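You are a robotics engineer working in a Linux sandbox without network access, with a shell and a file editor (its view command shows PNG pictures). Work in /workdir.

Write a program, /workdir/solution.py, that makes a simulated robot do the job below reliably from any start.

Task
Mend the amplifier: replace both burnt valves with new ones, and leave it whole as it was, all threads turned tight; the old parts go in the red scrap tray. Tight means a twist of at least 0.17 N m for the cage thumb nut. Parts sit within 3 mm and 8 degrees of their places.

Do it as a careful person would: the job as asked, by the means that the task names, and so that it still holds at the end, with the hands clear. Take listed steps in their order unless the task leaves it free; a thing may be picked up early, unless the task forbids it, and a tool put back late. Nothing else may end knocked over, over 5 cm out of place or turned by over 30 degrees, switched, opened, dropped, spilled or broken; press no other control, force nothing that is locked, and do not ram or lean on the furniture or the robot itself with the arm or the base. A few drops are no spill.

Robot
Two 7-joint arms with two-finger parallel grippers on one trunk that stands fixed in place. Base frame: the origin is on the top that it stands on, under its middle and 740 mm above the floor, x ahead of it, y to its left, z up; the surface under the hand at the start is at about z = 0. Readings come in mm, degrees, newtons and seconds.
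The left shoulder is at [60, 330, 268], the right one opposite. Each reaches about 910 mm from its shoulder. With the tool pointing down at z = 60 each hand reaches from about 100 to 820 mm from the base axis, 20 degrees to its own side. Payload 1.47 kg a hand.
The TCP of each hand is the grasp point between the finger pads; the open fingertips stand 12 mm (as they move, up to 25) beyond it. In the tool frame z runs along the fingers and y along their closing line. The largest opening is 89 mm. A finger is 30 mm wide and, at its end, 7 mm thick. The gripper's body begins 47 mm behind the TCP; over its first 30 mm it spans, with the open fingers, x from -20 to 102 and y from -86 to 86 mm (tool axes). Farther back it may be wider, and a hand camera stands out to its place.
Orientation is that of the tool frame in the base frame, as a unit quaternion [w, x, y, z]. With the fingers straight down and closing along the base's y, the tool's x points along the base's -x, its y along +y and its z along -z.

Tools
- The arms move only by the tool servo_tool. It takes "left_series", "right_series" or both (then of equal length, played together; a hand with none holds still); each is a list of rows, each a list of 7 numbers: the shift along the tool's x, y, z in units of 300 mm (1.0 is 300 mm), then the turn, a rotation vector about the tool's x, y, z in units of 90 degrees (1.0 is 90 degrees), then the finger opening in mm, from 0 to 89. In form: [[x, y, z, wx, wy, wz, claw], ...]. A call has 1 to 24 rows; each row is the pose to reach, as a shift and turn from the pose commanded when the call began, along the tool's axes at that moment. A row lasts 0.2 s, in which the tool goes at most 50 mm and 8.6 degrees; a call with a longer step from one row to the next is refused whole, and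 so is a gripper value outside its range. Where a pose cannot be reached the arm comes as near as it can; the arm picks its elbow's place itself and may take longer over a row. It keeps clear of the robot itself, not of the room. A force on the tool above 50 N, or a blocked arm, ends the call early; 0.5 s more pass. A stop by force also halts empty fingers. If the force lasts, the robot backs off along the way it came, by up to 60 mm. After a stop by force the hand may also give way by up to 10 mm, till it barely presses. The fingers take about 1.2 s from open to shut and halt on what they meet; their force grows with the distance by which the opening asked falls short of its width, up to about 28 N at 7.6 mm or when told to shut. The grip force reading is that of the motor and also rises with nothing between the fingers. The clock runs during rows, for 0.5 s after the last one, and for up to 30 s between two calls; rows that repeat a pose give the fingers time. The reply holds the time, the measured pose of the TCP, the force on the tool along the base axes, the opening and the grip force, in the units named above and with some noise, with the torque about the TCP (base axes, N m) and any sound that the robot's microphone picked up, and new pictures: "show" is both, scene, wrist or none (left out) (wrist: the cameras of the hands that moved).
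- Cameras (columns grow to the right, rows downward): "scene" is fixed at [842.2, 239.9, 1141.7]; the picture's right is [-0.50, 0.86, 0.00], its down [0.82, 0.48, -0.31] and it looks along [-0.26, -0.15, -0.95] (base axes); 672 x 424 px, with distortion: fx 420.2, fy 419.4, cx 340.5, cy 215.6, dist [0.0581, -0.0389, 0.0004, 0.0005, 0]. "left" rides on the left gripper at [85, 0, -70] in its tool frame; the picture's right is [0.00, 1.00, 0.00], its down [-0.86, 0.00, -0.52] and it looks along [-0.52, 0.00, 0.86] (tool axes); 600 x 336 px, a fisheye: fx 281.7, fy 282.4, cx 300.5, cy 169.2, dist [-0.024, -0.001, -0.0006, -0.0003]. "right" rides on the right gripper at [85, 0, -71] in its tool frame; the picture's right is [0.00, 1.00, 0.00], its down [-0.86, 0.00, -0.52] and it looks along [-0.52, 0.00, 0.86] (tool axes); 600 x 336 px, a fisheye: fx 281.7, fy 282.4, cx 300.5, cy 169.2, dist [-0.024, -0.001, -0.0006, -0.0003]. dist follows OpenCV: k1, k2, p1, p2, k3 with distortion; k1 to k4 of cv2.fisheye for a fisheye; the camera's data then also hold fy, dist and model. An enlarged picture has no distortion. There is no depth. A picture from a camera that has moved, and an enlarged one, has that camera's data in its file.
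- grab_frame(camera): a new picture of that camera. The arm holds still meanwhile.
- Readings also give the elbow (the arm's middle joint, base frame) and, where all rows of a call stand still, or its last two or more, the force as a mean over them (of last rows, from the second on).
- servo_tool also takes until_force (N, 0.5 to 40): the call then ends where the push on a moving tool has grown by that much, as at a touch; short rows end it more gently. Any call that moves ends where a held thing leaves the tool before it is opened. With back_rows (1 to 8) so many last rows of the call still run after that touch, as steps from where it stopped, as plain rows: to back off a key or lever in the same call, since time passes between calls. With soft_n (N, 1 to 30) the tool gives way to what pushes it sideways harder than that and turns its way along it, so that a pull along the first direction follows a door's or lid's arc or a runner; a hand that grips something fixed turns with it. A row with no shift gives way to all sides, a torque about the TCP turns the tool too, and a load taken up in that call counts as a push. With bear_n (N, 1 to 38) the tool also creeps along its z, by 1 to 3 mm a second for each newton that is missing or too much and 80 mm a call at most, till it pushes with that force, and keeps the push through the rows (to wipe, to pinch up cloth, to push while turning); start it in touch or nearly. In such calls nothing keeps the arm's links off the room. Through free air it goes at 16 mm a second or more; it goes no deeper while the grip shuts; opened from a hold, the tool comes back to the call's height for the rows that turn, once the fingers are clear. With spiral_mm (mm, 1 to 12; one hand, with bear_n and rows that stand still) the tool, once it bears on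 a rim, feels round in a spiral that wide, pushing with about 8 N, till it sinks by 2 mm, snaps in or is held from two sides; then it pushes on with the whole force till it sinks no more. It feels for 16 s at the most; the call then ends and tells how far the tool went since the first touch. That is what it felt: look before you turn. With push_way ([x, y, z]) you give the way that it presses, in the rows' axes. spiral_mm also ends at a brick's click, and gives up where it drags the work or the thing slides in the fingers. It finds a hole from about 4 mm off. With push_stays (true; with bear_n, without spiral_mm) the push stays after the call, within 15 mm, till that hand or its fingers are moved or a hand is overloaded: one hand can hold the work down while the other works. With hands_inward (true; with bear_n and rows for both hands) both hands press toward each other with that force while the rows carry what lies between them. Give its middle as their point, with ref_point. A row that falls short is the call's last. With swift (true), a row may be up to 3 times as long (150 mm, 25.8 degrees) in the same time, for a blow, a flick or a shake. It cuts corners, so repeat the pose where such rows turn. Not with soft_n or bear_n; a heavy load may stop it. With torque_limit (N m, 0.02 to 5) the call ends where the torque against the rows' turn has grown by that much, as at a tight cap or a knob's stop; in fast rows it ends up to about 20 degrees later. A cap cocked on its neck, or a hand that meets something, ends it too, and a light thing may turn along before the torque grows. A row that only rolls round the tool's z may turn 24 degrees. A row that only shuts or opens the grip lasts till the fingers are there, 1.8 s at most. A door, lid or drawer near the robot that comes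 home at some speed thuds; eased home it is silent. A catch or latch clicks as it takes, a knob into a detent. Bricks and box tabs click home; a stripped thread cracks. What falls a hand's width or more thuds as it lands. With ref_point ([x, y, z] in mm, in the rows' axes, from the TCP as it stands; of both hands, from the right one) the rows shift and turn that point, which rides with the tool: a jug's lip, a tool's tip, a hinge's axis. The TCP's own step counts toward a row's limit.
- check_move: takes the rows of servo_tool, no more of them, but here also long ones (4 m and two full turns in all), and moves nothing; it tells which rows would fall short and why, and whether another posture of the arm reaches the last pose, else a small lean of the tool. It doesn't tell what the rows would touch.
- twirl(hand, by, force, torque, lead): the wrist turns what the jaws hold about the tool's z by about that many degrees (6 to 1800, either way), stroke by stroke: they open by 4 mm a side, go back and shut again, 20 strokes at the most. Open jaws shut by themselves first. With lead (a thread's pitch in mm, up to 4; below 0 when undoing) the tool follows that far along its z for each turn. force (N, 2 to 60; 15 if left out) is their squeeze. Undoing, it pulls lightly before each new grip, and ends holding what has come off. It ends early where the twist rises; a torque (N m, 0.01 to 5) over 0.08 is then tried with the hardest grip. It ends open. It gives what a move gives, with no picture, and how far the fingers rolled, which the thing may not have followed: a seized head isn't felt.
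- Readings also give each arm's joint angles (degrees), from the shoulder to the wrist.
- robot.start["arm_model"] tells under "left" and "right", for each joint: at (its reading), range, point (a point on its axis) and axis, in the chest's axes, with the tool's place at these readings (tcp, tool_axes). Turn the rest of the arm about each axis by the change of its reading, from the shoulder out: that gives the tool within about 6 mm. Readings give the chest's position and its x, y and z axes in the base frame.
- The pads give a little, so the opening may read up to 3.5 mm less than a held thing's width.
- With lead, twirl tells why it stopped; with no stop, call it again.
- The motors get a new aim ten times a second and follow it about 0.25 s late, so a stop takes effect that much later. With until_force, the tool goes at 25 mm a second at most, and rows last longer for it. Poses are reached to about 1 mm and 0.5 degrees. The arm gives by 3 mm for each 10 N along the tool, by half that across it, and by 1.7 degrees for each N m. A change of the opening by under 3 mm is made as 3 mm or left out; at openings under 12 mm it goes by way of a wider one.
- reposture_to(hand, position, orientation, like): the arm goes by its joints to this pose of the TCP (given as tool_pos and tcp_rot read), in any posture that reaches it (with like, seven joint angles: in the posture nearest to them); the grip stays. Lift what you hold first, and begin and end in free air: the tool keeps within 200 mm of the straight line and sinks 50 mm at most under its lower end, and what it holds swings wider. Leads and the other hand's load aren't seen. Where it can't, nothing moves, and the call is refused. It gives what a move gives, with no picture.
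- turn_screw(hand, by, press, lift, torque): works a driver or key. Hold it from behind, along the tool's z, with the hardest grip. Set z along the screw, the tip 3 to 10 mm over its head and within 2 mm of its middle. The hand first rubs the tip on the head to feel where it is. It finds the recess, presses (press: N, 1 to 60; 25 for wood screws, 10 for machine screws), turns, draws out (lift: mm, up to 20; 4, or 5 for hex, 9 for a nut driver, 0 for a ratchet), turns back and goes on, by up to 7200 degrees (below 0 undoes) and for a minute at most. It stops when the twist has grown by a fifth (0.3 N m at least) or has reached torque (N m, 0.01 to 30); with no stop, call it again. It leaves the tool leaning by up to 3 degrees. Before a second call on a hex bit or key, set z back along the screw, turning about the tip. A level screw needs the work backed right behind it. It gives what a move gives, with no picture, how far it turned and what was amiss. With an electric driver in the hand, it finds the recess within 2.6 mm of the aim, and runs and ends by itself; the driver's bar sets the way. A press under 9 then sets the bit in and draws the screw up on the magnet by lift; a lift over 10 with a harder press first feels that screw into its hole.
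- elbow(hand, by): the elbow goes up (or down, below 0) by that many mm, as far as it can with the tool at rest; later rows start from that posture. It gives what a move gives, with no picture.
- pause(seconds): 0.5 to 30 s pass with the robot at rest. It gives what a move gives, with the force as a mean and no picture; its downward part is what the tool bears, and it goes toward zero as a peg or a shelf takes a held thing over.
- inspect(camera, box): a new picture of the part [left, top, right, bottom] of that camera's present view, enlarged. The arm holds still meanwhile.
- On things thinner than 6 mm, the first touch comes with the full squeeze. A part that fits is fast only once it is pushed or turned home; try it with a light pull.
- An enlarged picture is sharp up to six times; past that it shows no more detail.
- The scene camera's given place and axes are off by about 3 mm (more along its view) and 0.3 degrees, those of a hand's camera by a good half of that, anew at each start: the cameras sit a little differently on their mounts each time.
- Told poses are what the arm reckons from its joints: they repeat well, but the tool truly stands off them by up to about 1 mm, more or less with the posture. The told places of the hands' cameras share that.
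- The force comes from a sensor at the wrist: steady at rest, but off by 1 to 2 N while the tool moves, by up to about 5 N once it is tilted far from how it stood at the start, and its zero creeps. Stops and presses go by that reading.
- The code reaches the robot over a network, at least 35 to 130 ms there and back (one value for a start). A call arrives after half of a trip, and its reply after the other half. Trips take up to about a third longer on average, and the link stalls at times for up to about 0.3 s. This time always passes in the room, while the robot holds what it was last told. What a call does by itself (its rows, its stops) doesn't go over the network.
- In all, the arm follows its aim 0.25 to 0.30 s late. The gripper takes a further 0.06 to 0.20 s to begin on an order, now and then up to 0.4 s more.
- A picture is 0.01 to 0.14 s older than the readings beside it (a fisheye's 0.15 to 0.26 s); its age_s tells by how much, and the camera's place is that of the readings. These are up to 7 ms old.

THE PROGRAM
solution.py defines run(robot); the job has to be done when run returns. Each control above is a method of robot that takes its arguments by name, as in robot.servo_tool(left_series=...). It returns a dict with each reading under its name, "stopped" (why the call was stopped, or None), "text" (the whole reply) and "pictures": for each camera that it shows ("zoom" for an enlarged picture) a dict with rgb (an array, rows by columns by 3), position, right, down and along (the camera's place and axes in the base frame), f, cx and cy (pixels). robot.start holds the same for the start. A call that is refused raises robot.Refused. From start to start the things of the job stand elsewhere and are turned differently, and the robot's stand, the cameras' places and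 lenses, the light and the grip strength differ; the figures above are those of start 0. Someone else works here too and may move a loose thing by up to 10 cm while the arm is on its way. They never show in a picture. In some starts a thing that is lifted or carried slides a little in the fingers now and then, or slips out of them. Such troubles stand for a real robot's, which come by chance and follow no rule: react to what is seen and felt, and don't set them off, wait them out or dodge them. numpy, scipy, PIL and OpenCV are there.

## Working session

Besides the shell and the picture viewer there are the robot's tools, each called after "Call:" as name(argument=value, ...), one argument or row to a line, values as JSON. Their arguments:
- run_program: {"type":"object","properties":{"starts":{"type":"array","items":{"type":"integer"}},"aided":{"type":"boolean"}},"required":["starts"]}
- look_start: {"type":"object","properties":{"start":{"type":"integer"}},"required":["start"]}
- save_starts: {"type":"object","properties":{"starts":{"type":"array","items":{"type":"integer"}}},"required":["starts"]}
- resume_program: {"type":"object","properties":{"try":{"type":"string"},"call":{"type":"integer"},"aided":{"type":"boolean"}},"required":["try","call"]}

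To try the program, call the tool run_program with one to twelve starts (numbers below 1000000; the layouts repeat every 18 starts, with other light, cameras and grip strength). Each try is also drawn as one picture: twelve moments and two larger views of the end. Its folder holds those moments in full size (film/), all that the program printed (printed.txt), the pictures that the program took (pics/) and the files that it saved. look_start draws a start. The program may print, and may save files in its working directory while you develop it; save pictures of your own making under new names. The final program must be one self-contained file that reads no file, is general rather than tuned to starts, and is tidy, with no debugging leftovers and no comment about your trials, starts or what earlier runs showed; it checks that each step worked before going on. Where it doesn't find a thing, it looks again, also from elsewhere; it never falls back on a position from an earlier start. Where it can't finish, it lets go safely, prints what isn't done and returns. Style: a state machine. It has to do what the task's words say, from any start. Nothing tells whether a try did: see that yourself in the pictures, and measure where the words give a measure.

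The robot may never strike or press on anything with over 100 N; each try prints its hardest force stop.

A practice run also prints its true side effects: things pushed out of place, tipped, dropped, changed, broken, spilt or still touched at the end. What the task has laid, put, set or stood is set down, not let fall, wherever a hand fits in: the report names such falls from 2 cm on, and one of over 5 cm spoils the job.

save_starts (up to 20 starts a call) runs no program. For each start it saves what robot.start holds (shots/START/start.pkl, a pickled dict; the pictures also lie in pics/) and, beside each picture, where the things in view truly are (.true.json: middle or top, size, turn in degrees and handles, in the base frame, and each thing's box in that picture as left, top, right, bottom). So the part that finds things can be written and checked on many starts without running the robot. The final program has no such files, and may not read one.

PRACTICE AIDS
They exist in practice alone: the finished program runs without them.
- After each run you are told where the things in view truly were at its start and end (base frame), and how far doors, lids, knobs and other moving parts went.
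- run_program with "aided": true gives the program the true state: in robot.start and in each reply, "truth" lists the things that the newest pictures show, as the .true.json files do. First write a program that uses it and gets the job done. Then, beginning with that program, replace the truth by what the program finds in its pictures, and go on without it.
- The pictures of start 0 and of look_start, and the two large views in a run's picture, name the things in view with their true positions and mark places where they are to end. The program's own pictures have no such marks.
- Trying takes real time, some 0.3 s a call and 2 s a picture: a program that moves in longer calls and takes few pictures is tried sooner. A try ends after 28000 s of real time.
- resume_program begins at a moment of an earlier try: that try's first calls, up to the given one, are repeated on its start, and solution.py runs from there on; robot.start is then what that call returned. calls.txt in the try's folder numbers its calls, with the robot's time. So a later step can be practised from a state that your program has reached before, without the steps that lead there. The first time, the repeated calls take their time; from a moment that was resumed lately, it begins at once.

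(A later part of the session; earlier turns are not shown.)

```bash
cd /workdir; cat src/a_geom.py src/b_arm.py
```

```text
import copy
import itertools
import math

import cv2
import numpy as np
from scipy import ndimage, spatial
from scipy.spatial.transform import Rotation

EX, EY, EZ = np.eye(3)
DOWN = np.diag([-1.0, 1.0, -1.0])
HANDS = ("left", "right")


# ---------------------------------------------------------------- geometry

def vec(*values):
    return np.array(values, float)


def norm(v):
    return float(np.linalg.norm(v))


def unit(v):
    return np.asarray(v, float) / max(norm(v), 1e-12)


def wrap(degrees, period=360.0):
    return (degrees + period / 2) % period - period / 2


def turn(axis, degrees):
    return Rotation.from_rotvec(unit(axis) * math.radians(degrees)).as_matrix()


def rotvec(R):
    return Rotation.from_matrix(R).as_rotvec(degrees=True)


def from_rotvec(w):
    return Rotation.from_rotvec(w, degrees=True).as_matrix()


def heading(v):
    return math.degrees(math.atan2(v[1], v[0]))


def level(degrees):
    return vec(math.cos(math.radians(degrees)), math.sin(math.radians(degrees)), 0)


def angle_between(a, b):
    return math.degrees(math.acos(np.clip(unit(a) @ unit(b), -1, 1)))


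def axes_from(z, x):
    """The frame with this z whose x lies as near to the given x as it can."""
    z = unit(z)
    x = unit(x - (x @ z) * z)
    return np.column_stack([x, np.cross(z, x), z])


def pointing_down(camera_side, lean=0.0):
    """Tool axes with the camera at that heading; a lean swings the fingers toward the camera's side."""
    return axes_from(-EZ, level(camera_side)) @ turn(EY, lean)


class Pose:
    """A rigid placement: a frame's origin p and axes R."""

    def __init__(self, p, R):
        self.p, self.R = np.array(p, float), np.array(R, float)

    def __mul__(self, other):
        return Pose(self.p + self.R @ other.p, self.R @ other.R)

    def __call__(self, points):
        return np.asarray(points, float) @ self.R.T + self.p

    def inverse(self):
        return Pose(-self.R.T @ self.p, self.R.T)

    def moved(self, shift):
        return Pose(self.p + shift, self.R)

    def advanced(self, distance):
        return self.moved(self.R[:, 2] * distance)

    def toward(self, other, share):
        w = rotvec(self.R.T @ other.R)
        return Pose(self.p + share * (other.p - self.p), self.R @ from_rotvec(share * w))

    def gap(self, other):
        return norm(other.p - self.p), norm(rotvec(self.R.T @ other.R))

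    @property
    def yaw(self):
        return heading(self.R[:, 0])


def flat_pose(x, y, yaw, z=0.0):
    return Pose([x, y, z], turn(EZ, yaw))


# A box is a (pose, low corner, high corner).

def box(pose, xs, ys, zs):
    return pose, vec(min(xs), min(ys), min(zs)), vec(max(xs), max(ys), max(zs))


def rod(a, b, radius):
    way = b - a
    return box(Pose(a, axes_from(way, np.cross(way, EZ + 0.01 * EX))), (-radius, radius), (-radius, radius),
               (-radius / 2, norm(way) + radius / 2))


def hidden_by(boxes, eye, points):
    """Which points lie behind one of the boxes, seen from the eye."""
    hidden = np.zeros(points.shape[:-1], bool)
    for pose, low, high in boxes:
        inverse = pose.inverse()
        start = inverse(eye)
        way = inverse(points) - start
        way[np.abs(way) < 1e-9] = 1e-9
        a, b = (low - start) / way, (high - start) / way
        enter, leave = np.minimum(a, b).max(-1), np.maximum(a, b).min(-1)
        hidden |= (enter < leave) & (enter < 1) & (leave > 0)
    return hidden


def distance_to(boxes, points):
    """How far each point is from the nearest box; negative inside one."""
    nearest = np.full(points.shape[:-1], np.inf)
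    for pose, low, high in boxes:
        beyond = np.abs(pose.inverse()(points) - (low + high) / 2) - (high - low) / 2
        nearest = np.minimum(nearest, np.linalg.norm(np.maximum(beyond, 0), axis=-1) + np.minimum(beyond.max(-1), 0))
    return nearest


# ---------------------------------------------------------------- arms

class Setback(Exception):
    """A step did not work."""


class Kinematics:
    """One arm's joint chain, from the model that the robot gives at the start."""

    def __init__(self, model, chest):
        self.rest = np.array(model["at"], float)
        self.low, self.high = np.array(model["range"], float).T
        self.points = chest(model["point"])
        self.axes = np.array([unit(chest.R @ a) for a in model["axis"]])
        u, _, vt = np.linalg.svd(chest.R @ np.array(model["tool_axes"]).T)
        self.tool = Pose(chest(model["tcp"]), u @ vt)
        self.shoulder = self.points[0]

    def forward(self, joints):
        """The tool's pose, and each joint's point and axis."""
        turns = Rotation.from_rotvec(self.axes * np.radians(joints - self.rest)[:, None]).as_matrix()
        p, R = np.zeros(3), np.eye(3)
        points, axes = np.empty((7, 3)), np.empty((7, 3))
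        for i in range(7):
            points[i], axes[i] = p + R @ self.points[i], R @ self.axes[i]
            R = R @ turns[i]
            p = points[i] - R @ self.points[i]
        return Pose(p, R) * self.tool, points, axes

    def solve(self, pose, seed, margin=4.0):
        """Joint angles near the seed, the elbow a little higher, that reach the pose; or None. The last joint is left free."""
        joints = np.array(seed, float)
        low, high = np.r_[self.low[:6] + margin, -720], np.r_[self.high[:6] - margin, 720]
        joints[2] *= 0.9
        for _ in range(40):
            tool, points, axes = self.forward(joints)
            error = np.r_[(pose.p - tool.p) / 300, np.radians(rotvec(pose.R @ tool.R.T))]
            if norm(error) < 3e-3:
                return joints
            J = np.vstack([np.cross(axes, tool.p - points).T / 300, axes.T])
            error *= min(1.0, 0.4 / norm(error))
            for _ in range(2):
                step = J.T @ np.linalg.solve(J @ J.T + (1e-4 + 0.02 * norm(error)) * np.eye(6), error)
                J = J * (np.where(step > 0, high - joints, joints - low) > 0.01)
            joints = np.clip(joints + np.degrees(step), low, high)
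        return None


def fingertip(opening):
    """How far the fingertips stand beyond the TCP."""
    return math.sqrt(55 ** 2 - (opening / 2 - 9) ** 2) - 29.3


def gripper_points(opening):
    """Points on the skin of the gripper and its camera, in the tool frame."""
    pad, tip = opening / 2, fingertip(opening)
    finger = [(pad, tip), (pad + 3.5, tip), (pad, tip - 10), (pad, tip - 25)]
    finger += [(pad + 7 + 0.4 * back, tip - back) for back in (0, 2.5, 5, 8, 11, 15, 20, 28, 38, 50, 61)]
    points = [(x, side * y, z) for y, z in finger for side in (-1, 1) for x in (-15, -7.5, 0, 7.5, 15)]
    points += [(x, y * (pad + 41), -47) for x in (-20, -7, 7, 20) for y in np.linspace(-1, 1, 11)]
    points += [(38 * math.cos(a), 58 * math.sin(a), z) for a in np.arange(16) * math.pi / 8 for z in (-78, -115, -150)]
    points += [(x, y, -47) for x in np.linspace(32, 102, 7) for y in (-26, -13, 0, 13, 26)]
    return np.array(points + [(102, y, z) for y in (-26, 0, 26) for z in (-70, -95)])


class Arm:
    """One hand: its readings, the pose it was last told, and its moves."""

    def __init__(self, link, side):
        self.link, self.side = link, side
        start = link.latest
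        chest = Pose(start["chest position"], np.array(start["chest axes"]).T)
        self.chain = Kinematics(start["arm_model"][side], chest)
        self.aim = self.pose
        self.claw = min(89.0, self.opening)
        self.camera = self.load = None

    def reading(self, name):
        return np.array(self.link.latest[f"{self.side}_{name}"], float)

    @property
    def pose(self):
        w, x, y, z = self.reading("tcp_rot")
        return Pose(self.reading("tool_pos"), Rotation.from_quat([x, y, z, w]).as_matrix())

    @property
    def joints(self):
        return self.reading("joint angles")

    @property
    def force(self):
        return self.reading("wrist_force")

    @property
    def torque(self):
        return self.reading("wrist_torque")

    @property
    def opening(self):
        return float(self.reading("opening"))

    def finger_boxes(self):
        tool, pad, tip = self.pose, self.opening / 2, fingertip(self.opening)
        return [item for side in (-1, 1) for item in (
            box(tool, (-16, 16), (side * (pad - 0.5), side * (pad + 10)), (tip - 40, tip + 1)),
            box(tool, (-18, 18), (side * (pad + 2), side * (pad + 38)), (-60, tip - 30)))]

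    def shape(self, with_camera=True):
        """Boxes round the arm as it stands."""
        tool, points = self.pose, self.chain.forward(self.joints)[1]
        boxes = [rod(points[a], points[b], radius) for a, b, radius in ((0, 2, 68), (3, 4, 85), (4, 6, 56))]
        boxes += [rod(points[0] * (1, 1, 0), points[0], 65), box(tool, (-38, 38), (-60, 60), (-150, -55))]
        return boxes + self.finger_boxes() + ([box(tool, (30, 104), (-30, 30), (-120, -47))] if with_camera else [])

    def play(self, steps, **options):
        """Runs (pose, opening) rows. Returns why the call was stopped, or None."""
        for first in range(0, len(steps), 24):
            part, rows, roll = steps[first:first + 24], [], np.zeros(3)
            for pose, claw in part:
                shift = self.aim.inverse() * pose
                w = rotvec(shift.R)
                if norm(w) > 1e-6 and norm(w - roll) > 180:
                    w = w - 360 * unit(w)
                roll = w
                rows.append([*map(float, shift.p / 300), *map(float, w / 90), float(claw)])
            stopped = self.link.call("servo_tool", **{f"{self.side}_series": rows}, **options)["stopped"]
            way = [self.aim] + [pose for pose, _ in part]
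            self.aim, self.claw = part[-1]
            distance, angle = self.aim.gap(self.pose)
            if stopped and "row's line" in stopped:
                self.aim = self.nearest_on(way)
            elif stopped or distance > 15 or angle > 5 or "bear_n" in options:
                self.aim = self.pose
            if stopped:
                return stopped
        return None

    def nearest_on(self, way):
        """The pose on a chain of rows that is nearest to the measured one."""
        here = self.pose
        poses = [a.toward(b, share) for a, b in zip(way, way[1:]) for share in np.linspace(0, 1, 41)]
        return min(poses, key=lambda pose: math.hypot(*pose.gap(here)))

    def line(self, start, end, claw, step=45.0, twist=8.0):
        distance, angle = start.gap(end)
        count = max(1, math.ceil(distance / step), math.ceil(angle / twist))
        return [(start.toward(end, k / count), claw) for k in range(1, count + 1)]

    def go(self, *poses, claw=None, step=45.0, twist=8.0, rest=0, **options):
        """Moves through the poses on straight lines."""
        claw = self.claw if claw is None else claw
        steps, start = [], self.aim
        for pose in poses:
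            steps += self.line(start, pose, claw, step, twist)
            start = pose
        return self.play(steps + steps[-1:] * rest, **options)

    def course(self, goal, start, joints):
        """The poses on a straight way to the goal and the joint angles at its end, or None.

        It rolls the way round that keeps the wrist off its stop, and never lets the wrist straighten out."""
        swing = unit(np.cross(start.R[:, 2], goal.R[:, 2])) * angle_between(start.R[:, 2], goal.R[:, 2])
        roll = rotvec((from_rotvec(swing) @ start.R).T @ goal.R)[2]

        def way(twist):
            count = max(1, math.ceil(norm(goal.p - start.p) / 45), math.ceil(abs(twist) / 20 + norm(swing) / 10))
            return [Pose(start.p + s * (goal.p - start.p), from_rotvec(s * swing) @ start.R @ turn(EZ, s * twist))
                    for s in np.arange(1, count + 1) / count]

        least_bend = min(18.0, joints[5])
        for pose in way(roll)[-1::-2][::-1]:
            joints = self.chain.solve(pose, joints)
            if joints is None or joints[5] < least_bend:
                return None
        tool, _, axes = self.chain.forward(joints)
        roll += (wrap(joints[6]) - joints[6]) * np.sign(axes[6] @ tool.R[:, 2])
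        joints[6] = wrap(joints[6])
        return (way(roll), joints) if abs(joints[6]) < self.chain.high[6] else None

    def settle(self, goal, within=0.3, tries=3):
        """Trims the aim until the measured pose is the goal."""
        for _ in range(tries):
            here = self.pose
            distance, angle = here.gap(goal)
            if distance < within and angle < 0.3:
                break
            self.go(Pose(self.aim.p + goal.p - here.p, goal.R @ here.R.T @ self.aim.R))

    def grip(self, claw, rest=0):
        self.play([(self.aim, claw)] * (1 + rest))
        return self.opening

    def rolls(self, start, degrees, claw, advance=0.0, twist=23.5):
        count = max(1, math.ceil(abs(degrees) / twist))
        return [(start * Pose(EZ * advance * k / count, turn(EZ, degrees * k / count)), claw)
                for k in range(1, count + 1)]

    def roll_room(self):
        """How far the wrist can roll about the tool's z: (back, forth), the first one negative."""
        tool, _, axes = self.chain.forward(self.joints)
        ends = np.sign(axes[6] @ tool.R[:, 2]) * (vec(self.chain.low[6], self.chain.high[6]) - self.joints[6])
        return ends.min(), ends.max()


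class Link:
    """The robot's controls, with the newest readings kept."""

    def __init__(self, robot):
        self.robot, self.latest = robot, dict(robot.start)

    def call(self, control, **arguments):
        reply = getattr(self.robot, control)(**arguments)
        self.latest.update(reply)
        return reply
```

```bash
cd /workdir; cat src/c_view.py src/d_fit.py src/e_plan.py
```

```text
# ---------------------------------------------------------------- pictures

BOX_LATTICE = np.stack(np.meshgrid(*[np.linspace(0, 1, 4)] * 3), -1).reshape(-1, 3)


def ramp(value, low, high):
    return np.clip((value - low) / (high - low), 0, 1)


def sample(image, uv):
    """Bilinear samples of an image at pixel places of any shape."""
    flat = uv.reshape(-1, 2).astype(np.float32)
    count = len(flat)
    padded = np.zeros((math.ceil(max(count, 1) / 1024) * 1024, 2), np.float32)
    padded[:count] = flat
    values = cv2.remap(image, padded.reshape(-1, 1024, 2), None, cv2.INTER_LINEAR, borderMode=cv2.BORDER_REPLICATE)
    return values.reshape(-1, *image.shape[2:])[:count].reshape(uv.shape[:-1] + image.shape[2:])


class View:
    """A picture with its camera, the pose of the tool that carried it and the boxes that may hide things in it."""

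    def __init__(self, picture, tool=None, screens=(), grey=None):
        self.rgb, self.grey = np.asarray(picture["rgb"]), grey
        self.size = vec(self.rgb.shape[1], self.rgb.shape[0])
        u, _, vt = np.linalg.svd(np.column_stack([picture[k] for k in ("right", "down", "along")]))
        self.pose = Pose(picture["position"], u @ vt)
        self.f = vec(picture["f"], picture.get("fy", picture["f"]))
        self.centre = vec(picture["cx"], picture["cy"])
        self.model, self.dist = picture.get("model"), picture.get("dist")
        self.tool, self.screens, self.blurred = tool, list(screens), {}

    def placed(self, pose):
        """The same picture, taken as seen from another camera pose."""
        view = copy.copy(self)
        view.pose = pose
        return view

    def project(self, points):
        c = (np.asarray(points, float) - self.pose.p) @ self.pose.R
        if self.model == "fisheye":
            r = np.maximum(np.hypot(c[..., 0], c[..., 1]), 1e-9)
            a = np.minimum(np.arctan2(r, c[..., 2]), 1.8)
            xy = c[..., :2] * (a * np.polyval([*self.dist[::-1], 1], a * a) / r)[..., None]
        else:
            xy = c[..., :2] / np.maximum(c[..., 2:], 1e-3)
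            if self.model == "radial":
                k1, k2, p1, p2, k3 = self.dist
                x, y = xy[..., 0], xy[..., 1]
                r2 = np.minimum(x * x + y * y, 1.6)
                gain = 1 + k1 * r2 + k2 * r2 ** 2 + k3 * r2 ** 3
                xy = np.stack([x * gain + 2 * p1 * x * y + p2 * (r2 + 2 * x * x),
                               y * gain + p1 * (r2 + 2 * y * y) + 2 * p2 * x * y], -1)
        return xy * self.f + self.centre

    def within(self, uv, border=1.0):
        inside = np.all((uv >= border) & (uv <= self.size - 1 - border), axis=-1)
        if self.model == "fisheye":
            inside &= np.linalg.norm((uv - self.centre) / self.f, axis=-1) < 1.03
        return inside

    def sees(self, points, screens=()):
        """The points' pixels, and which of them are in sight."""
        uv = self.project(points)
        seen = self.within(uv)
        seen[seen] = ~hidden_by(self.screens + list(screens), self.pose.p, points[seen])
        return uv, seen

    def mask(self, boxes=()):
        """1 at the pixels that neither these boxes nor the robot cover."""
        clear = np.ones(self.rgb.shape[:2], np.uint8)
        for pose, low, high in self.screens + list(boxes):
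            points = pose(low + (high - low) * BOX_LATTICE)
            uv = self.project(points[(points - self.pose.p) @ self.pose.R[:, 2] > 10])
            if len(uv) > 2:
                cv2.fillConvexPoly(clear, cv2.convexHull(np.clip(uv, -9000, 9000).astype(np.int32)), 0)
        return clear

    def colours(self, grain, point):
        """The picture in units of the table's grey, blurred over that many millimetres at the point."""
        key = "tints", round(max(0.6, grain * self.scale(point)), 1)
        if key not in self.blurred:
            self.blurred[key] = cv2.GaussianBlur((self.rgb / self.grey).astype(np.float32), (0, 0), key[1])
        return self.blurred[key]

    def table_grey(self):
        xs, ys = np.meshgrid(np.arange(350, 780, 8.0), np.arange(-500, 500, 8.0))
        uv, seen = self.sees(np.stack([xs, ys, 0 * xs], -1))
        colours = sample(self.rgb, uv[seen]).astype(float) + 1
        return np.median(colours[colours.max(1) < 1.3 * colours.min(1)], 0)

    def scale(self, point):
        """Pixels to the millimetre at that point."""
        offset = point - self.pose.p
        return self.f[0] / (norm(offset) if self.model == "fisheye" else max(offset @ self.pose.R[:, 2], 1.0))

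    def softened(self, blur):
        """The picture's logarithm, blurred, so that edges count by their contrast."""
        key = round(blur, 1)
        if key not in self.blurred:
            self.blurred[key] = cv2.GaussianBlur(np.log(self.rgb.astype(np.float32) + 20), (0, 0), key)
        return self.blurred[key]


class Camera:
    """The scene camera, or one that rides on an arm; error is how far it sits off its told place, in tool axes."""

    def __init__(self, link, name, arms):
        self.link, self.name, self.arms, self.arm = link, name, arms, arms.get(name)
        self.error, self.grey = np.zeros(3), None
        self.lens = self.view_of(link.latest["pictures"][name])
        self.grey = self.lens.grey = self.lens.table_grey()
        self.mount = self.arm.pose.inverse() * self.lens.pose if self.arm else None

    def view_of(self, picture):
        screens = [box for arm in self.arms.values() for box in arm.shape(with_camera=arm is not self.arm)]
        view = View(picture, self.arm.pose if self.arm else None, screens, self.grey)
        return view.placed(view.pose.moved(view.tool.R @ self.error)) if self.arm else view

    def whole(self):
        return self.view_of(self.link.call("grab_frame", camera=self.name)["pictures"][self.name])

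    def close_up(self, point, radius):
        """An enlarged picture of a ball round the point."""
        lens = self.lens.placed(self.arm.pose * self.mount) if self.arm else self.lens
        half = min(max(16.0, radius * lens.scale(point)), lens.size[0] / 2)
        middle = np.clip(lens.project(point), 16, lens.size - 16)
        box = np.r_[np.maximum(middle - half, 0), np.minimum(middle + half, lens.size)]
        return self.view_of(self.link.call("inspect", camera=self.name, box=[int(v) for v in box])["pictures"]["zoom"])

    def vantage(self, point, axes, distance, slant=18.0):
        """The tool's pose with these axes that shows the point from that far, clear of the fingers."""
        ray = vec(-math.sin(math.radians(slant)), 0, math.cos(math.radians(slant)))
        return Pose(point - axes @ (self.mount.p + distance * ray), axes)


# ---------------------------------------------------------------- fitting outlines to pictures
# An outline is a table with a row for each edge point: place (3), tangent (3), outward way (3) and shade,
# which is 1 where the inner side is the darker one, -1 where it is the lighter one and 0 where either may be.

def edge_rows(places, tangents, outward, shade):
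    rows = np.empty((len(places), 10))
    rows[:, :3], rows[:, 3:6], rows[:, 6:9], rows[:, 9] = places, tangents, outward, shade
    return rows


def straight_edge(a, b, outward, shade=0, count=12):
    share = (np.arange(count)[:, None] + 0.5) / count
    a, b = np.asarray(a, float), np.asarray(b, float)
    return edge_rows(a + share * (b - a), unit(b - a), outward, shade)


def round_edge(centre, radius, shade=0, count=48):
    a = np.arange(count) * 2 * math.pi / count
    radial = np.column_stack([np.cos(a), np.sin(a), np.zeros(count)])
    return edge_rows(centre + radius * radial, np.cross(EZ, radial), radial, shade)


def oblong_edge(x0, x1, y0, y1, z, shade=0, spacing=6.0):
    corners = [vec(x0, y0, z), vec(x1, y0, z), vec(x1, y1, z), vec(x0, y1, z)]
    return np.vstack([straight_edge(a, b, np.cross(unit(b - a), EZ), shade, max(4, int(norm(b - a) / spacing)))
                      for a, b in zip(corners, corners[1:] + corners[:1])])


def lathe_edges(profile, eye, shade=0, spacing=1.5):
    """The silhouette of a convex turned body, given by (height, radius) pairs, seen from the eye."""
    side, reach = math.atan2(eye[1], eye[0]), math.hypot(eye[0], eye[1])
    rows, limits = [], [0.0 if eye[2] > profile[0][0] else math.pi]
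    for (z0, r0), (z1, r1) in zip(profile, profile[1:]):
        cosine = (r0 + (r1 - r0) * (eye[2] - z0) / (z1 - z0)) / max(reach, 1e-6)
        limits.append(math.acos(np.clip(cosine, -1, 1)))
        if abs(cosine) < 1:
            for a in (side + limits[-1], side - limits[-1]):
                radial = vec(math.cos(a), math.sin(a), 0)
                rows.append(straight_edge(radial * r0 + EZ * z0, radial * r1 + EZ * z1,
                                          unit(radial * (z1 - z0) - EZ * (r1 - r0)), shade,
                                          max(1, int(math.hypot(z1 - z0, r1 - r0) / spacing))))
    limits.append(0.0 if eye[2] < profile[-1][0] else math.pi)
    for (z, r), below, above in zip(profile, limits, limits[1:]):
        rim = round_edge(EZ * z, r, shade, max(8, int(2 * math.pi * r / spacing)))
        off = np.arccos(np.clip(rim[:, 6:8] @ vec(math.cos(side), math.sin(side)), -1, 1))
        rim[:, 6:9] = rim[:, :3] - EZ * (profile[0][0] + profile[-1][0]) / 2
        rows.append(rim[(off > min(below, above)) & (off < max(below, above))])
    return np.vstack(rows)


class Fit:
    """A fitted pose; support is the share of the outline in view that lies on an edge."""

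    def __init__(self, pose, support, seen):
        self.pose, self.support, self.seen = pose, support, seen


def crossings(view, outline, pose, screens):
    """An outline's points in sight: their places, pixels, outward ways in the picture and shades; and how many it has."""
    rows = outline(pose.inverse()(view.pose.p))
    total = len(rows)
    rows = rows[view.sees(pose(rows[:, :3]) + 4 * unit(view.pose.p - pose.p), screens)[1]]
    places = pose(rows[:, :3])
    uv = view.project(places)
    across = (view.project(places + 0.1 * rows[:, 3:6] @ pose.R.T) - uv)[:, ::-1] * [1, -1]
    across /= np.linalg.norm(across, axis=1, keepdims=True) + 1e-12
    across *= np.sign(np.sum(across * (view.project(places + 0.1 * rows[:, 6:9] @ pose.R.T) - uv), 1, keepdims=True))
    return places, uv, across, rows[:, 9], total


def edge_layers(view, point, reach, faint=0.05):
    """For 16 ways, and then for 8 of either shade: how strong an edge runs across it within that reach of each pixel."""
    scale = view.scale(point)
    blur = max(0.8, 0.35 * scale)
    image = view.softened(blur).mean(-1)
    gx, gy = (cv2.Sobel(image, -1, *order) * blur / 4 for order in ((1, 0), (0, 1)))
    size = np.hypot(gx, gy) + 1e-6
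    disc = cv2.getStructuringElement(cv2.MORPH_ELLIPSE, (2 * max(1, round(reach * scale)) + 1,) * 2)
    layers = [cv2.dilate(size / (size + faint) * ramp((gx * math.cos(a) + gy * math.sin(a)) / size, 0.85, 0.96), disc)
              for a in np.arange(16) * math.pi / 8]
    return np.array(layers + [np.maximum(layers[k], layers[k + 8]) for k in range(8)])


def scan_outline(views, outline, poses, shifts, reach, screens):
    """How well the outline lies on edges for each pose moved by each shift."""
    sums, counts = np.zeros((len(poses), len(shifts))), np.zeros((len(poses), 1))
    for view in views:
        layers = edge_layers(view, poses[0].p, reach)
        for k, pose in enumerate(poses):
            places, uv, across, shade, total = crossings(view, outline, pose, screens)
            way = np.rint(np.arctan2(across[:, 1], across[:, 0]) * 8 / math.pi).astype(int)
            layer = np.where(shade == 0, 16 + way % 8, (way + 8 * (shade < 0)) % 16)
            slopes = np.stack([view.project(places + axis) - uv for axis in (EX, EY, EZ)])
            u, v = np.moveaxis(np.clip(uv + np.tensordot(shifts, slopes, 1) + 0.5, 0, view.size - 1).astype(int), -1, 0)
            sums[k] += layers[layer, v, u].sum(1) + 0.25 * (total - len(uv))
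            counts[k] += total
    return sums / counts


def edge_profiles(views, outline, pose, frame, reach, screens):
    """Edge strength across each outline point, and how each moves with shifts along and turns about the frame's axes."""
    steps = np.linspace(-reach, reach, 61)
    strengths, slopes, total = [], [], 0
    for view in views:
        places, uv, across, shade, count = crossings(view, outline, pose, screens)
        total += count
        if not len(uv):
            continue
        along, shade = across[:, ::-1] * [1, -1], shade[:, None]
        scale = view.scale(pose.p)
        blur = max(0.9, scale * reach / 30)
        image = view.softened(blur)
        spots = uv[:, None] + across[:, None] * (steps * scale)[:, None]
        slope = sum(sample(image, spots + (blur * across + k * along)[:, None])
                    - sample(image, spots + (k * along - blur * across)[:, None]) for k in (-2, 0, 2)) / 3
        either = np.linalg.norm(slope, axis=-1) / math.sqrt(3)
        strength = np.where(shade == 0, either, np.maximum(0, slope.mean(-1) * shade))
        strengths.append(strength * view.within(spots))
        motions = [np.broadcast_to(axis, places.shape) for axis in frame.R.T]
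        motions += [np.cross(axis, places - frame.p) * math.radians(1) for axis in frame.R.T]
        slopes.append(np.column_stack([np.sum((view.project(places + 0.1 * m) - uv) * across, 1) * 10 / scale
                                       for m in motions]))
    if not strengths:
        return steps, np.zeros((0, 61)), np.zeros((0, 6)), total
    return steps, np.vstack(strengths), np.vstack(slopes), total


def fit_outline(views, outline, pose, slack, screens=(), frame=None, faint=0.05, fine=0.5):
    """Moves a pose until its outline lies on the pictures' edges.

    slack is how far off the pose may be: shifts along and turns about its own axes or the frame's, 0 for what is known."""
    slack, screens, frame = np.array(slack, float), list(screens), frame or pose
    body = frame.inverse() * pose
    random, moved = np.random.default_rng(0), np.zeros(6)
    fine = max(fine, 1.5 / max(view.scale(pose.p) for view in views))
    reach = max(1.5 * slack[:3].max(), 2 * fine)
    while True:
        steps, strength, J, total = edge_profiles(views, outline, frame * body, frame, reach, screens)
        if len(J) < 12:
            return Fit(pose, 0.0, 0.0)
        worth = strength / (strength + faint)
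        spread = slack * min(1.0, reach / (1.5 * slack[:3].max()))
        mean, root = np.zeros(6), np.diag(spread * 0.6)
        for _ in range(10):
            trials = mean + random.standard_normal((500, 6)) @ root.T
            trials[0] = mean
            cells = np.clip(np.rint((trials @ J.T) / reach * 30 + 30).astype(int), 0, 60)
            merit = worth[np.arange(len(J)), cells].mean(1)
            merit -= 0.01 * np.sum(((moved + trials) / np.maximum(slack, 1e-6)) ** 2, 1)
            best = trials[np.argsort(-merit)[:40]]
            root = np.linalg.cholesky(np.cov(best.T) * 1.2 + 0.1 * root @ root.T + 1e-14 * np.eye(6))
            mean = best.mean(0)
        moved += mean
        frame = frame * Pose(mean[:3], from_rotvec(mean[3:]))
        if reach <= 3 * fine:
            break
        reach = max(reach / 2.5, 3 * fine)
    free = slack > 0
    for _ in range(3):
        steps, strength, J, total = edge_profiles(views, outline, frame * body, frame, 2 * fine, screens)
        if len(J) < 12:
            return Fit(pose, 0.0, 0.0)
        peaks = np.argmax(strength * np.exp(-0.5 * (steps / (2 * fine)) ** 2), 1)
        peak, offset = strength[np.arange(len(J)), peaks], steps[peaks]
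        prior, change = np.diag((0.3 * fine / slack[free]) ** 2), np.zeros(free.sum())
        for _ in range(8):
            error = offset - J[:, free] @ change
            weight = (peak / (peak + faint)) ** 2 / (1 + (error / (0.5 * fine)) ** 2) ** 2
            normal = J[:, free].T @ (weight[:, None] * J[:, free]) + prior
            change = np.linalg.solve(normal, J[:, free].T @ (weight * offset) - prior @ moved[free])
        step = np.zeros(6)
        step[free] = change
        moved += step
        frame = frame * Pose(step[:3], from_rotvec(step[3:]))
    return Fit(frame * body, float(np.mean((peak > 0.6 * faint) & (np.abs(error) < fine))), len(J) / total)


def mount_error(views, outline, pose, slack, height, screens=()):
    """How far a hand's camera sits off its told place, from a level outline at that height seen from several sides."""
    rows, places = [np.hstack([np.zeros((3, 2)), 0.05 * np.eye(3)])], [np.zeros(3)]
    for view in views:
        fit = fit_outline([view], outline, pose, slack, screens)
        if fit.support < 0.45:
            return None
        ray = fit.pose(EZ * height) - view.pose.p
        rows.append(np.hstack([np.eye(2), np.outer(ray[:2] / ray[2], view.tool.R[2]) - view.tool.R[:2]]))
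        places.append(fit.pose.p[:2])
    error = np.linalg.lstsq(np.vstack(rows), np.concatenate(places), rcond=None)[0][2:]
    return error if norm(error) < 9 else None


# ---------------------------------------------------------------- finding things by their colours
# A pattern is a list of (points, tint, weight): where on a thing that tint shows, or, with a weight below 0, does not.

def tint_of(colours, tint):
    """How well colours, in units of the table's grey, match a tint: 0 to 1."""
    r, g, b = np.moveaxis(colours + 0.03, -1, 0)
    light, warm, cool = (r + g + b) / 3, r / g, b / g
    if tint == "red":
        return ramp(warm, 1.3, 1.55) * ramp(cool, 0.7, 0.85)
    if tint == "wood":
        return ramp(-cool, -0.93, -0.85) * ramp(-warm, -1.45, -1.3) * ramp(light, 0.6, 0.9)
    if tint == "yellow":
        return ramp(-cool, -0.75, -0.55) * ramp(warm, 0.95, 1.08) * ramp(-warm, -1.7, -1.45)
    if tint == "dark":
        return ramp(-light, -0.8, -0.45) * ramp(-warm, -1.5, -1.3) * ramp(warm, 0.6, 0.75)
    if tint == "black":
        return ramp(-light, -0.75, -0.3) * ramp(-warm, -1.3, -1.15) * ramp(warm, 0.75, 0.88) * ramp(cool, 0.72, 0.88)
    neutral = ramp(-np.hypot(warm - 1, cool - 1), -0.16, -0.09)
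    return neutral * ramp(light, 0.5, 0.65) * (ramp(-light, -1.6, -1.35) if tint == "table" else 1)


def spots(xs, ys, z):
    return [(x, y, z) for x in xs for y in ys]


def ring(radius, count, z):
    return [(*(radius * level(k * 360 / count))[:2], z) for k in range(count)]


def both(*values):
    return [*values, *(-v for v in values)]


class Plan:
    """Pictures laid out on level planes over a part of the table."""

    def __init__(self, views, centre, half, step, hidden=()):
        self.step, self.centre, self.layers = step, vec(centre[0], centre[1], 0), {}
        self.half = np.ceil(np.broadcast_to(half, 2) / step).astype(int)
        self.pictures = [(view, view.colours(0.4 * step, self.centre), view.mask(hidden)) for view in views]

    def cells(self, z, rim=0):
        xs, ys = (np.arange(-n - rim, n + rim + 1) * self.step for n in self.half)
        return self.centre + np.stack([*np.meshgrid(xs, ys, indexing="ij"), np.full((len(xs), len(ys)), z)], -1)

    def tints(self, z, tint, rim=0):
        """For each picture: the tint's match at each cell, and whether the cell is in sight."""
        if (z, rim) not in self.layers:
            cells = self.cells(z, rim)
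            places = [view.project(cells) for view, _, _ in self.pictures]
            self.layers[z, rim] = [(sample(colours, uv), view.within(uv) & (sample(mask, uv) > 0))
                                   for (view, colours, mask), uv in zip(self.pictures, places)]
        return (np.array([tint_of(colours, tint) for colours, _ in self.layers[z, rim]]),
                np.array([seen for _, seen in self.layers[z, rim]]))

    def locate(self, pattern, yaws, count=1, apart=40.0):
        """The best places for a pattern: (merit from -1 to 1, pose) pairs."""
        probes = [(point, tint, weight / len(points)) for points, tint, weight in pattern for point in points]
        rim = math.ceil(max(math.hypot(x, y) for (x, y, _), _, _ in probes) / self.step)
        evidence = {}
        for z, tint in {(z, tint) for (_, _, z), tint, _ in probes}:
            match, seen = self.tints(z, tint, rim)
            evidence[z, tint] = (((2 * match - 1) * seen).sum(0) / np.maximum(seen.sum(0), 1)).astype(np.float32)
        nx, ny = 2 * self.half + 1
        merits = np.zeros((len(yaws), nx, ny), np.float32)
        for merit, yaw in zip(merits, yaws):
            R = turn(EZ, yaw)
            for point, tint, weight in probes:
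                i, j = rim + np.rint(R[:2] @ point / self.step).astype(int)
                merit += np.float32(weight) * evidence[point[2], tint][i:i + nx, j:j + ny]
        merits /= sum(abs(weight) for _, _, weight in pattern)
        best, cells, found = merits.max(0), self.cells(0.0), []
        for _ in range(count):
            i, j = np.unravel_index(best.argmax(), best.shape)
            found.append((float(best[i, j]), Pose(cells[i, j], turn(EZ, yaws[merits[:, i, j].argmax()]))))
            best[np.linalg.norm(cells - cells[i, j], axis=-1) < apart] = -1
        return found
```

```bash
cd /workdir; cat src/f_things.py src/g_room.py
```

```text
# ---------------------------------------------------------------- the things of the job
# The amplifier's frame lies on the table under the middle of the cage, x along it, the arrows toward -y.

DECK, SOCKET_TOP, STUD_TOP, TRANSFORMER_TOP = 50.0, 54.0, 153.0, 110.0
CAGE_HEIGHT, NUT_HEIGHT, BLOCK_HEIGHT, TRAY_FLOOR = 92.5, 12.0, 23.0, 3.0
POST_X, SOCKET_X, HOLE_X = 68.0, 26.0, 37.0
CAGE_TOP = DECK + CAGE_HEIGHT


def cage_pattern(top):
    return [(spots(both(0, 16, 32, 48), (-17, 0, 17), top) + spots(both(79), both(21), top), "red", 3),
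            (spots(both(100, 115), (-15, 0, 15), top) + spots(both(0, 35, 70), both(42), top), "red", -2)]


def on_leaflet(*places):
    return [(across, -96 + 136 * z / 265, z) for across, z in places]


AMPLIFIER_PATTERN = [(spots(both(116, 139, 162), (15, 33), TRANSFORMER_TOP), "dark", 2),
                     (spots(both(0, 20, 40, 60, 70), (-62, -52), DECK), "pale", -1),
                     (spots(both(26), [-36], DECK), "yellow", 0.3),
                     (spots(both(100, 115), (-65, -50, -35), DECK), "pale", 0.5),
                     (spots(both(139), (-28, 76), TRANSFORMER_TOP) + spots(both(186), (15, 33), TRANSFORMER_TOP)
                      + spots(both(0, 40), (45, 65), DECK), "dark", -1)]
TRAY_PATTERN = [(spots(both(0, 30, 64), both(0, 45, 89), 15), "red", 1),
                (spots(both(88), both(0, 40, 80), 15) + spots(both(0, 28, 56), both(113), 15), "red", -1)]
BLOCK_PATTERN = [(spots(both(0, 18, 50, 69), both(29), BLOCK_HEIGHT) + spots(both(0, 66), [0], BLOCK_HEIGHT), "wood", 1),
                 (spots(both(0, 30, 60), both(45), BLOCK_HEIGHT) + spots(both(85), both(0, 22), BLOCK_HEIGHT),
                  "wood", -1)]
LEAFLET_PATTERN = [(on_leaflet((-42, 80), (43, 72), (85, 72), (181, 72), (-20, 50), (15, 50), (131, 44),
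                               (-182, 190), (-90, 180)), "dark", 1),
                   (on_leaflet((-12, 80), (10, 80), (122, 62), (144, 62), (134, 198)), "red", 1),
                   (on_leaflet(*((x, z) for x in (-138, -40, 0, 40, 100, 165) for z in (16, 110)), (63, 72), (-65, 72)),
                    "pale", 1)]


def nut_pattern(floor):
    top = floor + NUT_HEIGHT
    return [(ring(8, 8, top), "yellow", 1), (ring(24, 12, top), "yellow", -1)]


def amplifier_boxes(pose):
    boxes = [box(pose, both(180), (-75, 75), (0, DECK)), box(pose, both(70), (-89, -75), (12, 38))]
    for side in (-1, 1):
        boxes += [box(pose, (side * 109, side * 169), (9, 39), (DECK, TRANSFORMER_TOP)),
                  box(pose, (side * 113, side * 165), (-14, 62), (DECK, 104)),
                  box(pose, (side * 132, side * 158), (-61, -35), (DECK, 100)),
                  box(pose, (side * POST_X - 5, side * POST_X + 5), both(5), (DECK, STUD_TOP))]
    return boxes


def cage_box(pose):
    """The cage's frame lies in the middle of its lower rim."""
    return box(pose, both(84), both(26), (0, CAGE_HEIGHT))


def tray_boxes(pose):
    return [box(pose, both(75), both(100), (0, TRAY_FLOOR))] + [
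        wall for side in (-1, 1) for wall in (box(pose, (side * 71, side * 75), both(100), (0, 30)),
                                              box(pose, both(75), (side * 96, side * 100), (0, 30)))]


def block_boxes(pose):
    return [box(pose, both(75), both(35), (0, BLOCK_HEIGHT))]


def leaflet_boxes(pose):
    board = pose * Pose((0, -96, 0), turn(EX, -27.2))
    return [box(board, both(215), (-8, 60), (0, 305)), box(pose, both(215), (-100, 100), (0, 10))]


def amplifier_outline(caged):
    rows = [oblong_edge(-180, 180, -75, 75, DECK, 0, 12), oblong_edge(-75, 75, -68, -47, DECK, 1),
            oblong_edge(109, 169, 9, 39, TRANSFORMER_TOP), oblong_edge(-169, -109, 9, 39, TRANSFORMER_TOP)]
    if caged:
        rows.append(oblong_edge(-84, 84, -26, 26, CAGE_TOP))
    else:
        rows += [round_edge(vec(x, 0, SOCKET_TOP), 15, 0, 20) for x in both(SOCKET_X)]
    return lambda eye: np.vstack(rows)


def socket_outline(eye):
    holes = [round_edge(8.73 * level(22.5 + 45 * k), 1.4, 1, 8) for k in range(8)]
    keyed = round_edge(np.zeros(3), 4.3, 1, 32)
    return np.vstack(holes + [keyed[keyed[:, 0] < 3.8]])


def nut_outline(eye):
    """The nut's frame lies in the middle of its lower face."""
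    top = np.vstack([round_edge(EZ * NUT_HEIGHT, 12.1, 0, 64), round_edge(EZ * NUT_HEIGHT, 3.3, 0, 24)])
    sides = lathe_edges([(0, 12.1), (NUT_HEIGHT, 12.1)], eye)
    return np.vstack([top, sides[sides[:, 2] < NUT_HEIGHT - 0.1]])


def stud_outline(eye):
    """The stud's frame is that of a nut that sits on it."""
    top = STUD_TOP - CAGE_TOP
    sides = lathe_edges([(0, 3), (top - 1.5, 3), (top, 2)], eye, 0, 0.6)
    return np.vstack([round_edge(EZ * top, 2, 0, 24), sides[(sides[:, 2] > 1) & (sides[:, 2] < top - 0.1)]])


def cage_outline(eye):
    holes = [round_edge(vec(x, 0, CAGE_HEIGHT), 3.7, 0, 24) for x in both(POST_X)]
    return np.vstack(holes + [oblong_edge(-84, 84, -26, 26, CAGE_HEIGHT, 0, 3)])


def block_outline(eye):
    return np.vstack([oblong_edge(-75, 75, -35, 35, BLOCK_HEIGHT, -1, 4)]
                     + [round_edge(vec(x, 0, BLOCK_HEIGHT), 10.5, 1, 16) for x in both(HOLE_X)])


def tray_outline(eye):
    return oblong_edge(-75, 75, -100, 100, 30, 0, 10)


# A valve's frame lies in its middle, z toward its top, x toward its stripe.
VALVE_TIP, VALVE_BASE, VALVE_TOP = -44.0, -20.0, 44.0
LYING_HEIGHT, STANDING_HEIGHT, SEATED_HEIGHT = 15.3, 54.0, 84.0
VALVE_TINTS = [((-26, -20, -14), "black", 3), ((-38,), "dark", 1), ((2, 10, 18), "dark", 1), ((10, 18, 36), "black", -1),
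               ((-56, -62), "dark", -1)]


def valve_outline(eye):
    toward = unit(eye * (1, 1, 0))
    glass = lathe_edges([(-7, 14.3), (29, 14.3)], eye, 0, 2.5)
    rings = np.vstack([round_edge(EZ * -10, 15.2, 0, 48), round_edge(EZ * 27, 12.5, 0, 40)])
    rows = [lathe_edges([(-30.2, 15.8), (-10, 15.8)], eye, 1), glass[np.abs(glass[:, 5]) > 0.9],
            lathe_edges([(31, 13.6), (42, 9.6)], eye), rings[rings[:, 6:9] @ toward > 0.3]]
    if eye[2] < 0.5 * math.hypot(eye[0], eye[1]):
        spigot = lathe_edges([(-43.7, 3.4), (-40, 3.9)], eye, 1, 1.0)
        rows.append(spigot[spigot[:, 2] < -40.5])
    return np.vstack(rows)


def resting_valve(slope, floor):
    """A valve on a floor, its base over the origin, its axis along x and raised by the slope, its own x upward."""
    R = axes_from(turn(EY, -slope) @ EX, EZ)
    rise = math.sin(math.radians(slope))
    height = max(16 * math.cos(math.radians(slope)) + 10 * max(rise, 0), 24 * rise + 4)
    return Pose(EZ * (floor + height) - R[:, 2] * VALVE_BASE, R)


def base_pattern(floor):
    """The black base of a valve that rests on that floor."""
    return [(ring(4, 4, floor + 18) + ring(10, 8, floor + 18), "black", 2), (ring(30, 12, floor + 18), "black", -1)]


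def valve_likeness(views, pose, screens):
    """How well the tints along a fitted valve's axis suit it, from -1 to 1."""
    total = 0.0
    for zs, tint, weight in VALVE_TINTS:
        matches = []
        for view in views:
            uv, seen = view.sees(pose(np.outer(zs, EZ)), screens)
            matches += list(2 * tint_of(sample(view.colours(1.5, pose.p), uv[seen]), tint) - 1)
        total += weight * np.mean(matches or [0])
    return total / sum(abs(weight) for _, _, weight in VALVE_TINTS)


def fit_loose_valve(views, near, floor, screens):
    """The best (merit, pose) for a valve that lies or leans on the floor with its base near that place."""
    poses = [flat_pose(near[0], near[1], yaw) * resting_valve(slope, floor)
             for slope, step in ((-2, 8), (20, 10), (38, 12), (54, 15)) for yaw in range(0, 360, step)]
    shifts = np.array(spots(np.arange(-15, 16, 2.5), np.arange(-15, 16, 2.5), 0))
    merits = scan_outline(views, valve_outline, poses, shifts, 1.5, screens)
    guesses, results = [], []
    for k in np.argsort(-merits.max(1)):
        if len(guesses) < 6 and all(angle_between(poses[k].R[:, 2], other.R[:, 2]) > 22 for other in guesses):
            guesses.append(poses[k].moved(shifts[merits[k].argmax()]))
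    for guess in guesses:
        fit = fit_outline(views, valve_outline, guess, [3, 3, 3, 7, 7, 0], screens)
        results.append((fit.support + 0.4 * valve_likeness(views, fit.pose, screens), fit.pose))
    return sorted(results, key=lambda result: -result[0])


def stripe_turned(views, pose, screens=()):
    """The valve's pose with its x toward the stripe, and how clearly the stripe shows."""
    angles = np.arange(0, 360, 2)
    radial = np.array([level(angle) for angle in angles])
    heights = np.r_[np.arange(-28, -11, 2), np.arange(-6, 25, 3)]
    points = pose(radial[:, None] * np.where(heights < -10, 16.2, 15.0)[:, None] + np.outer(heights, EZ))
    found, looked = np.zeros(len(angles)), np.full(len(angles), 4.0)
    for view in views:
        uv, seen = view.sees(points, screens)
        facing = ramp(radial @ unit(pose.inverse()(view.pose.p) * (1, 1, 0)), 0.25, 0.5)[:, None] * seen
        found += (tint_of(sample(view.colours(0.3, pose.p), uv), "yellow") * facing).sum(1)
        looked += facing.sum(1)
    share = found / looked
    inner, outer = (ndimage.uniform_filter1d(share, width, mode="wrap") for width in (7, 21))
    peak = int(np.argmax(inner - outer))
    near = np.arange(peak - 7, peak + 8)
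    weights = np.maximum(share[near % len(angles)] - 0.3 * inner[peak], 1e-6)
    return pose * flat_pose(0, 0, 2 * np.average(near, weights=weights)), 1.5 * (inner - outer)[peak]


# ---------------------------------------------------------------- the table's state, and room to move in

FLOOR_STEP = 6.0
EXTENTS = {"nut": (both(12.5), both(12.5), (0, NUT_HEIGHT)),
           "cage": (both(84), both(26), (0, CAGE_HEIGHT)),
           "valve": (both(14), both(14), (VALVE_TIP, VALVE_TOP))}
LOOKS = {"nut": (nut_outline, NUT_HEIGHT, 26), "cage": (cage_outline, CAGE_HEIGHT, 95), "valve": (valve_outline, 0, 48)}


class Part:
    """A nut, the cage or a valve: its state, where it was last seen and, while held, its pose in the tool frame."""

    def __init__(self, kind, name, state, seat=None):
        self.kind, self.name, self.state, self.seat = kind, name, state, seat
        self.pose = self.hold = self.width = None
        self.rise = 0.0

    def points(self, pose):
        _, low, high = box(pose, *EXTENTS[self.kind])
        return pose(low + (high - low) * BOX_LATTICE)


class Room:
    """Where everything stands."""

    def __init__(self):
        self.amplifier = self.tray = self.block = self.leaflet = None
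        self.floor = self.floor_cells = None
        self.reserved = []
        self.posts = [flat_pose(x, 0, 0, CAGE_TOP) for x in both(POST_X)]
        self.nuts = [Part("nut", "thumb nut", "fitted", seat) for seat in self.posts]
        self.cage = Part("cage", "cage", "fitted", Pose((0, 0, DECK), np.eye(3)))
        self.sockets = [flat_pose(x, 0, -90, SEATED_HEIGHT) for x in both(SOCKET_X)]
        self.burnt = [Part("valve", "burnt valve", "fitted", seat) for seat in self.sockets]
        self.new = [Part("valve", "new valve", "missing") for _ in self.sockets]
        self.parts = self.nuts + [self.cage] + self.burnt + self.new

    def where(self, part):
        """The pose of a part that is in no hand, or None."""
        if part.state in ("fitted", "started", "mended"):
            return self.amplifier and (self.amplifier * part.seat).moved(EZ * part.rise)
        return None if part.state in ("held", "missing") else part.pose

    def boxes(self, without=None):
        boxes = []
        for pose, shape in ((self.amplifier, amplifier_boxes), (self.tray, tray_boxes), (self.block, block_boxes),
                            (self.leaflet, leaflet_boxes)):
            boxes += shape(pose) if pose else []
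        return boxes + [box(self.where(part), *EXTENTS[part.kind]) for part in self.parts
                        if part is not without and self.where(part)]

    def tall_boxes(self):
        """What stands on the amplifier's deck and may hide parts of it."""
        return [item for item in self.boxes() if item[0](item[2])[2] > TRANSFORMER_TOP + 5]

    def clearance(self, poses, points, without=None):
        """For each tool pose, how near its points come to a thing or the table."""
        world = np.array([pose(points) for pose in poses])
        low, high = world.min((0, 1)), world.max((0, 1))
        middle = ((low + high) / 2)[None]
        near = [item for item in self.boxes(without) if distance_to([item], middle)[0] < norm(high - low) / 2 + 40]
        return np.minimum(distance_to(near, world), world[..., 2]).min(1)

    def furnish(self, views):
        """Finds the amplifier, the tray, the valve block and the leaflet. Tells whether all were found."""
        plan, caged = Plan(views, (520, 0), (320, 600), 6.0), self.cage.state in ("fitted", "mended")
        amplifier = AMPLIFIER_PATTERN + (cage_pattern(CAGE_TOP) if caged else [])
        self.leaflet = Plan(views, (300, 0), (220, 450), 6.0).locate(LEAFLET_PATTERN, np.arange(40, 140, 3))[0][1]
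        for name, pattern, yaws, outline in (("amplifier", amplifier, 360, amplifier_outline(caged)),
                                             ("tray", TRAY_PATTERN, 180, tray_outline),
                                             ("block", BLOCK_PATTERN, 180, block_outline)):
            fits = [max((fit_outline([view], outline, pose, [9, 9, 0, 0, 0, 5], fine=1.0) for view in views[-4:]),
                        key=lambda fit: fit.support * fit.seen)
                    for merit, pose in plan.locate(pattern, np.arange(0, yaws, 4), 2, 100) if merit > 0.2]
            fits = [fit for fit in fits if fit.support * fit.seen > 0.4]
            if not fits:
                return False
            setattr(self, name, fits[0].pose)
        return True

    def map_floor(self, views):
        """Notes where bare table shows between the things that stand on it."""
        plan = Plan(views, (500, 0), (400, 650), FLOOR_STEP, self.boxes())
        match, seen = plan.tints(0.0, "table")
        bare = ndimage.binary_closing((match * seen).sum(0) > 0.4 * seen.sum(0), iterations=1)
        cells = plan.cells(0.0)
        corners = [pose(low + (high - low) * BOX_LATTICE) for pose, low, high in self.boxes()]
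        corners = np.vstack(corners + [[(60, 330, 0), (60, -330, 0)]])[:, :2]
        between = spatial.Delaunay(corners).find_simplex(cells[..., :2]) >= 0
        self.floor, self.floor_cells = bare & ndimage.binary_dilation(between, iterations=5), cells

    def floor_room(self, points, without=None):
        """How far bare table reaches round each point."""
        bare = self.floor.copy()
        if without and self.where(without):
            bare |= distance_to([box(self.where(without), *EXTENTS[without.kind])], self.floor_cells) < 25
        for lift in (3, 25):
            bare &= distance_to(self.boxes(without) + self.reserved, self.floor_cells + EZ * lift) > FLOOR_STEP / 2
        room = ndimage.distance_transform_edt(np.pad(bare, 1))[1:-1, 1:-1] * FLOOR_STEP
        cells = (points - self.floor_cells[0, 0])[..., :2] / FLOOR_STEP
        return ndimage.map_coordinates(room, np.moveaxis(cells, -1, 0), order=1)


def valve_grips(valve):
    """Ways to take a valve that lies or leans: (cost, fit for handing over, tool pose, the valve's width there)."""
    upright = Pose(valve.p, axes_from(valve.R[:, 2], EZ))
    slope = 90 - angle_between(valve.R[:, 2], EZ)
    pitches = (0,) if slope < 10 else (slope, slope - 15, slope + 15, slope - 30)
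    grips = []
    for along, tilt, depth, pitch, side in itertools.product((-22, -18, -14, -6, 4, 12, 20), range(-36, 37, 6),
                                                             (12, 9, 6, 3, 0, -3), pitches, (1, -1)):
        width = 32 if along < 0 else 29
        axes = turn(EZ, tilt) @ turn(EY, -pitch) @ axes_from(-EX, -side * EZ)
        tool = upright * Pose(EZ * along, axes).advanced(depth - fingertip(width))
        passes = side > 0 and pitch == 0 and along <= -14 and depth >= 6
        cost = abs(tilt) / 12 + (12 - depth) / 3 + (abs(along + 18) / 4 if passes else 12 + 2 * max(0, 3 - depth))
        grips.append((cost + abs(pitch - slope) / 15, passes, tool, width))
    return grips
```

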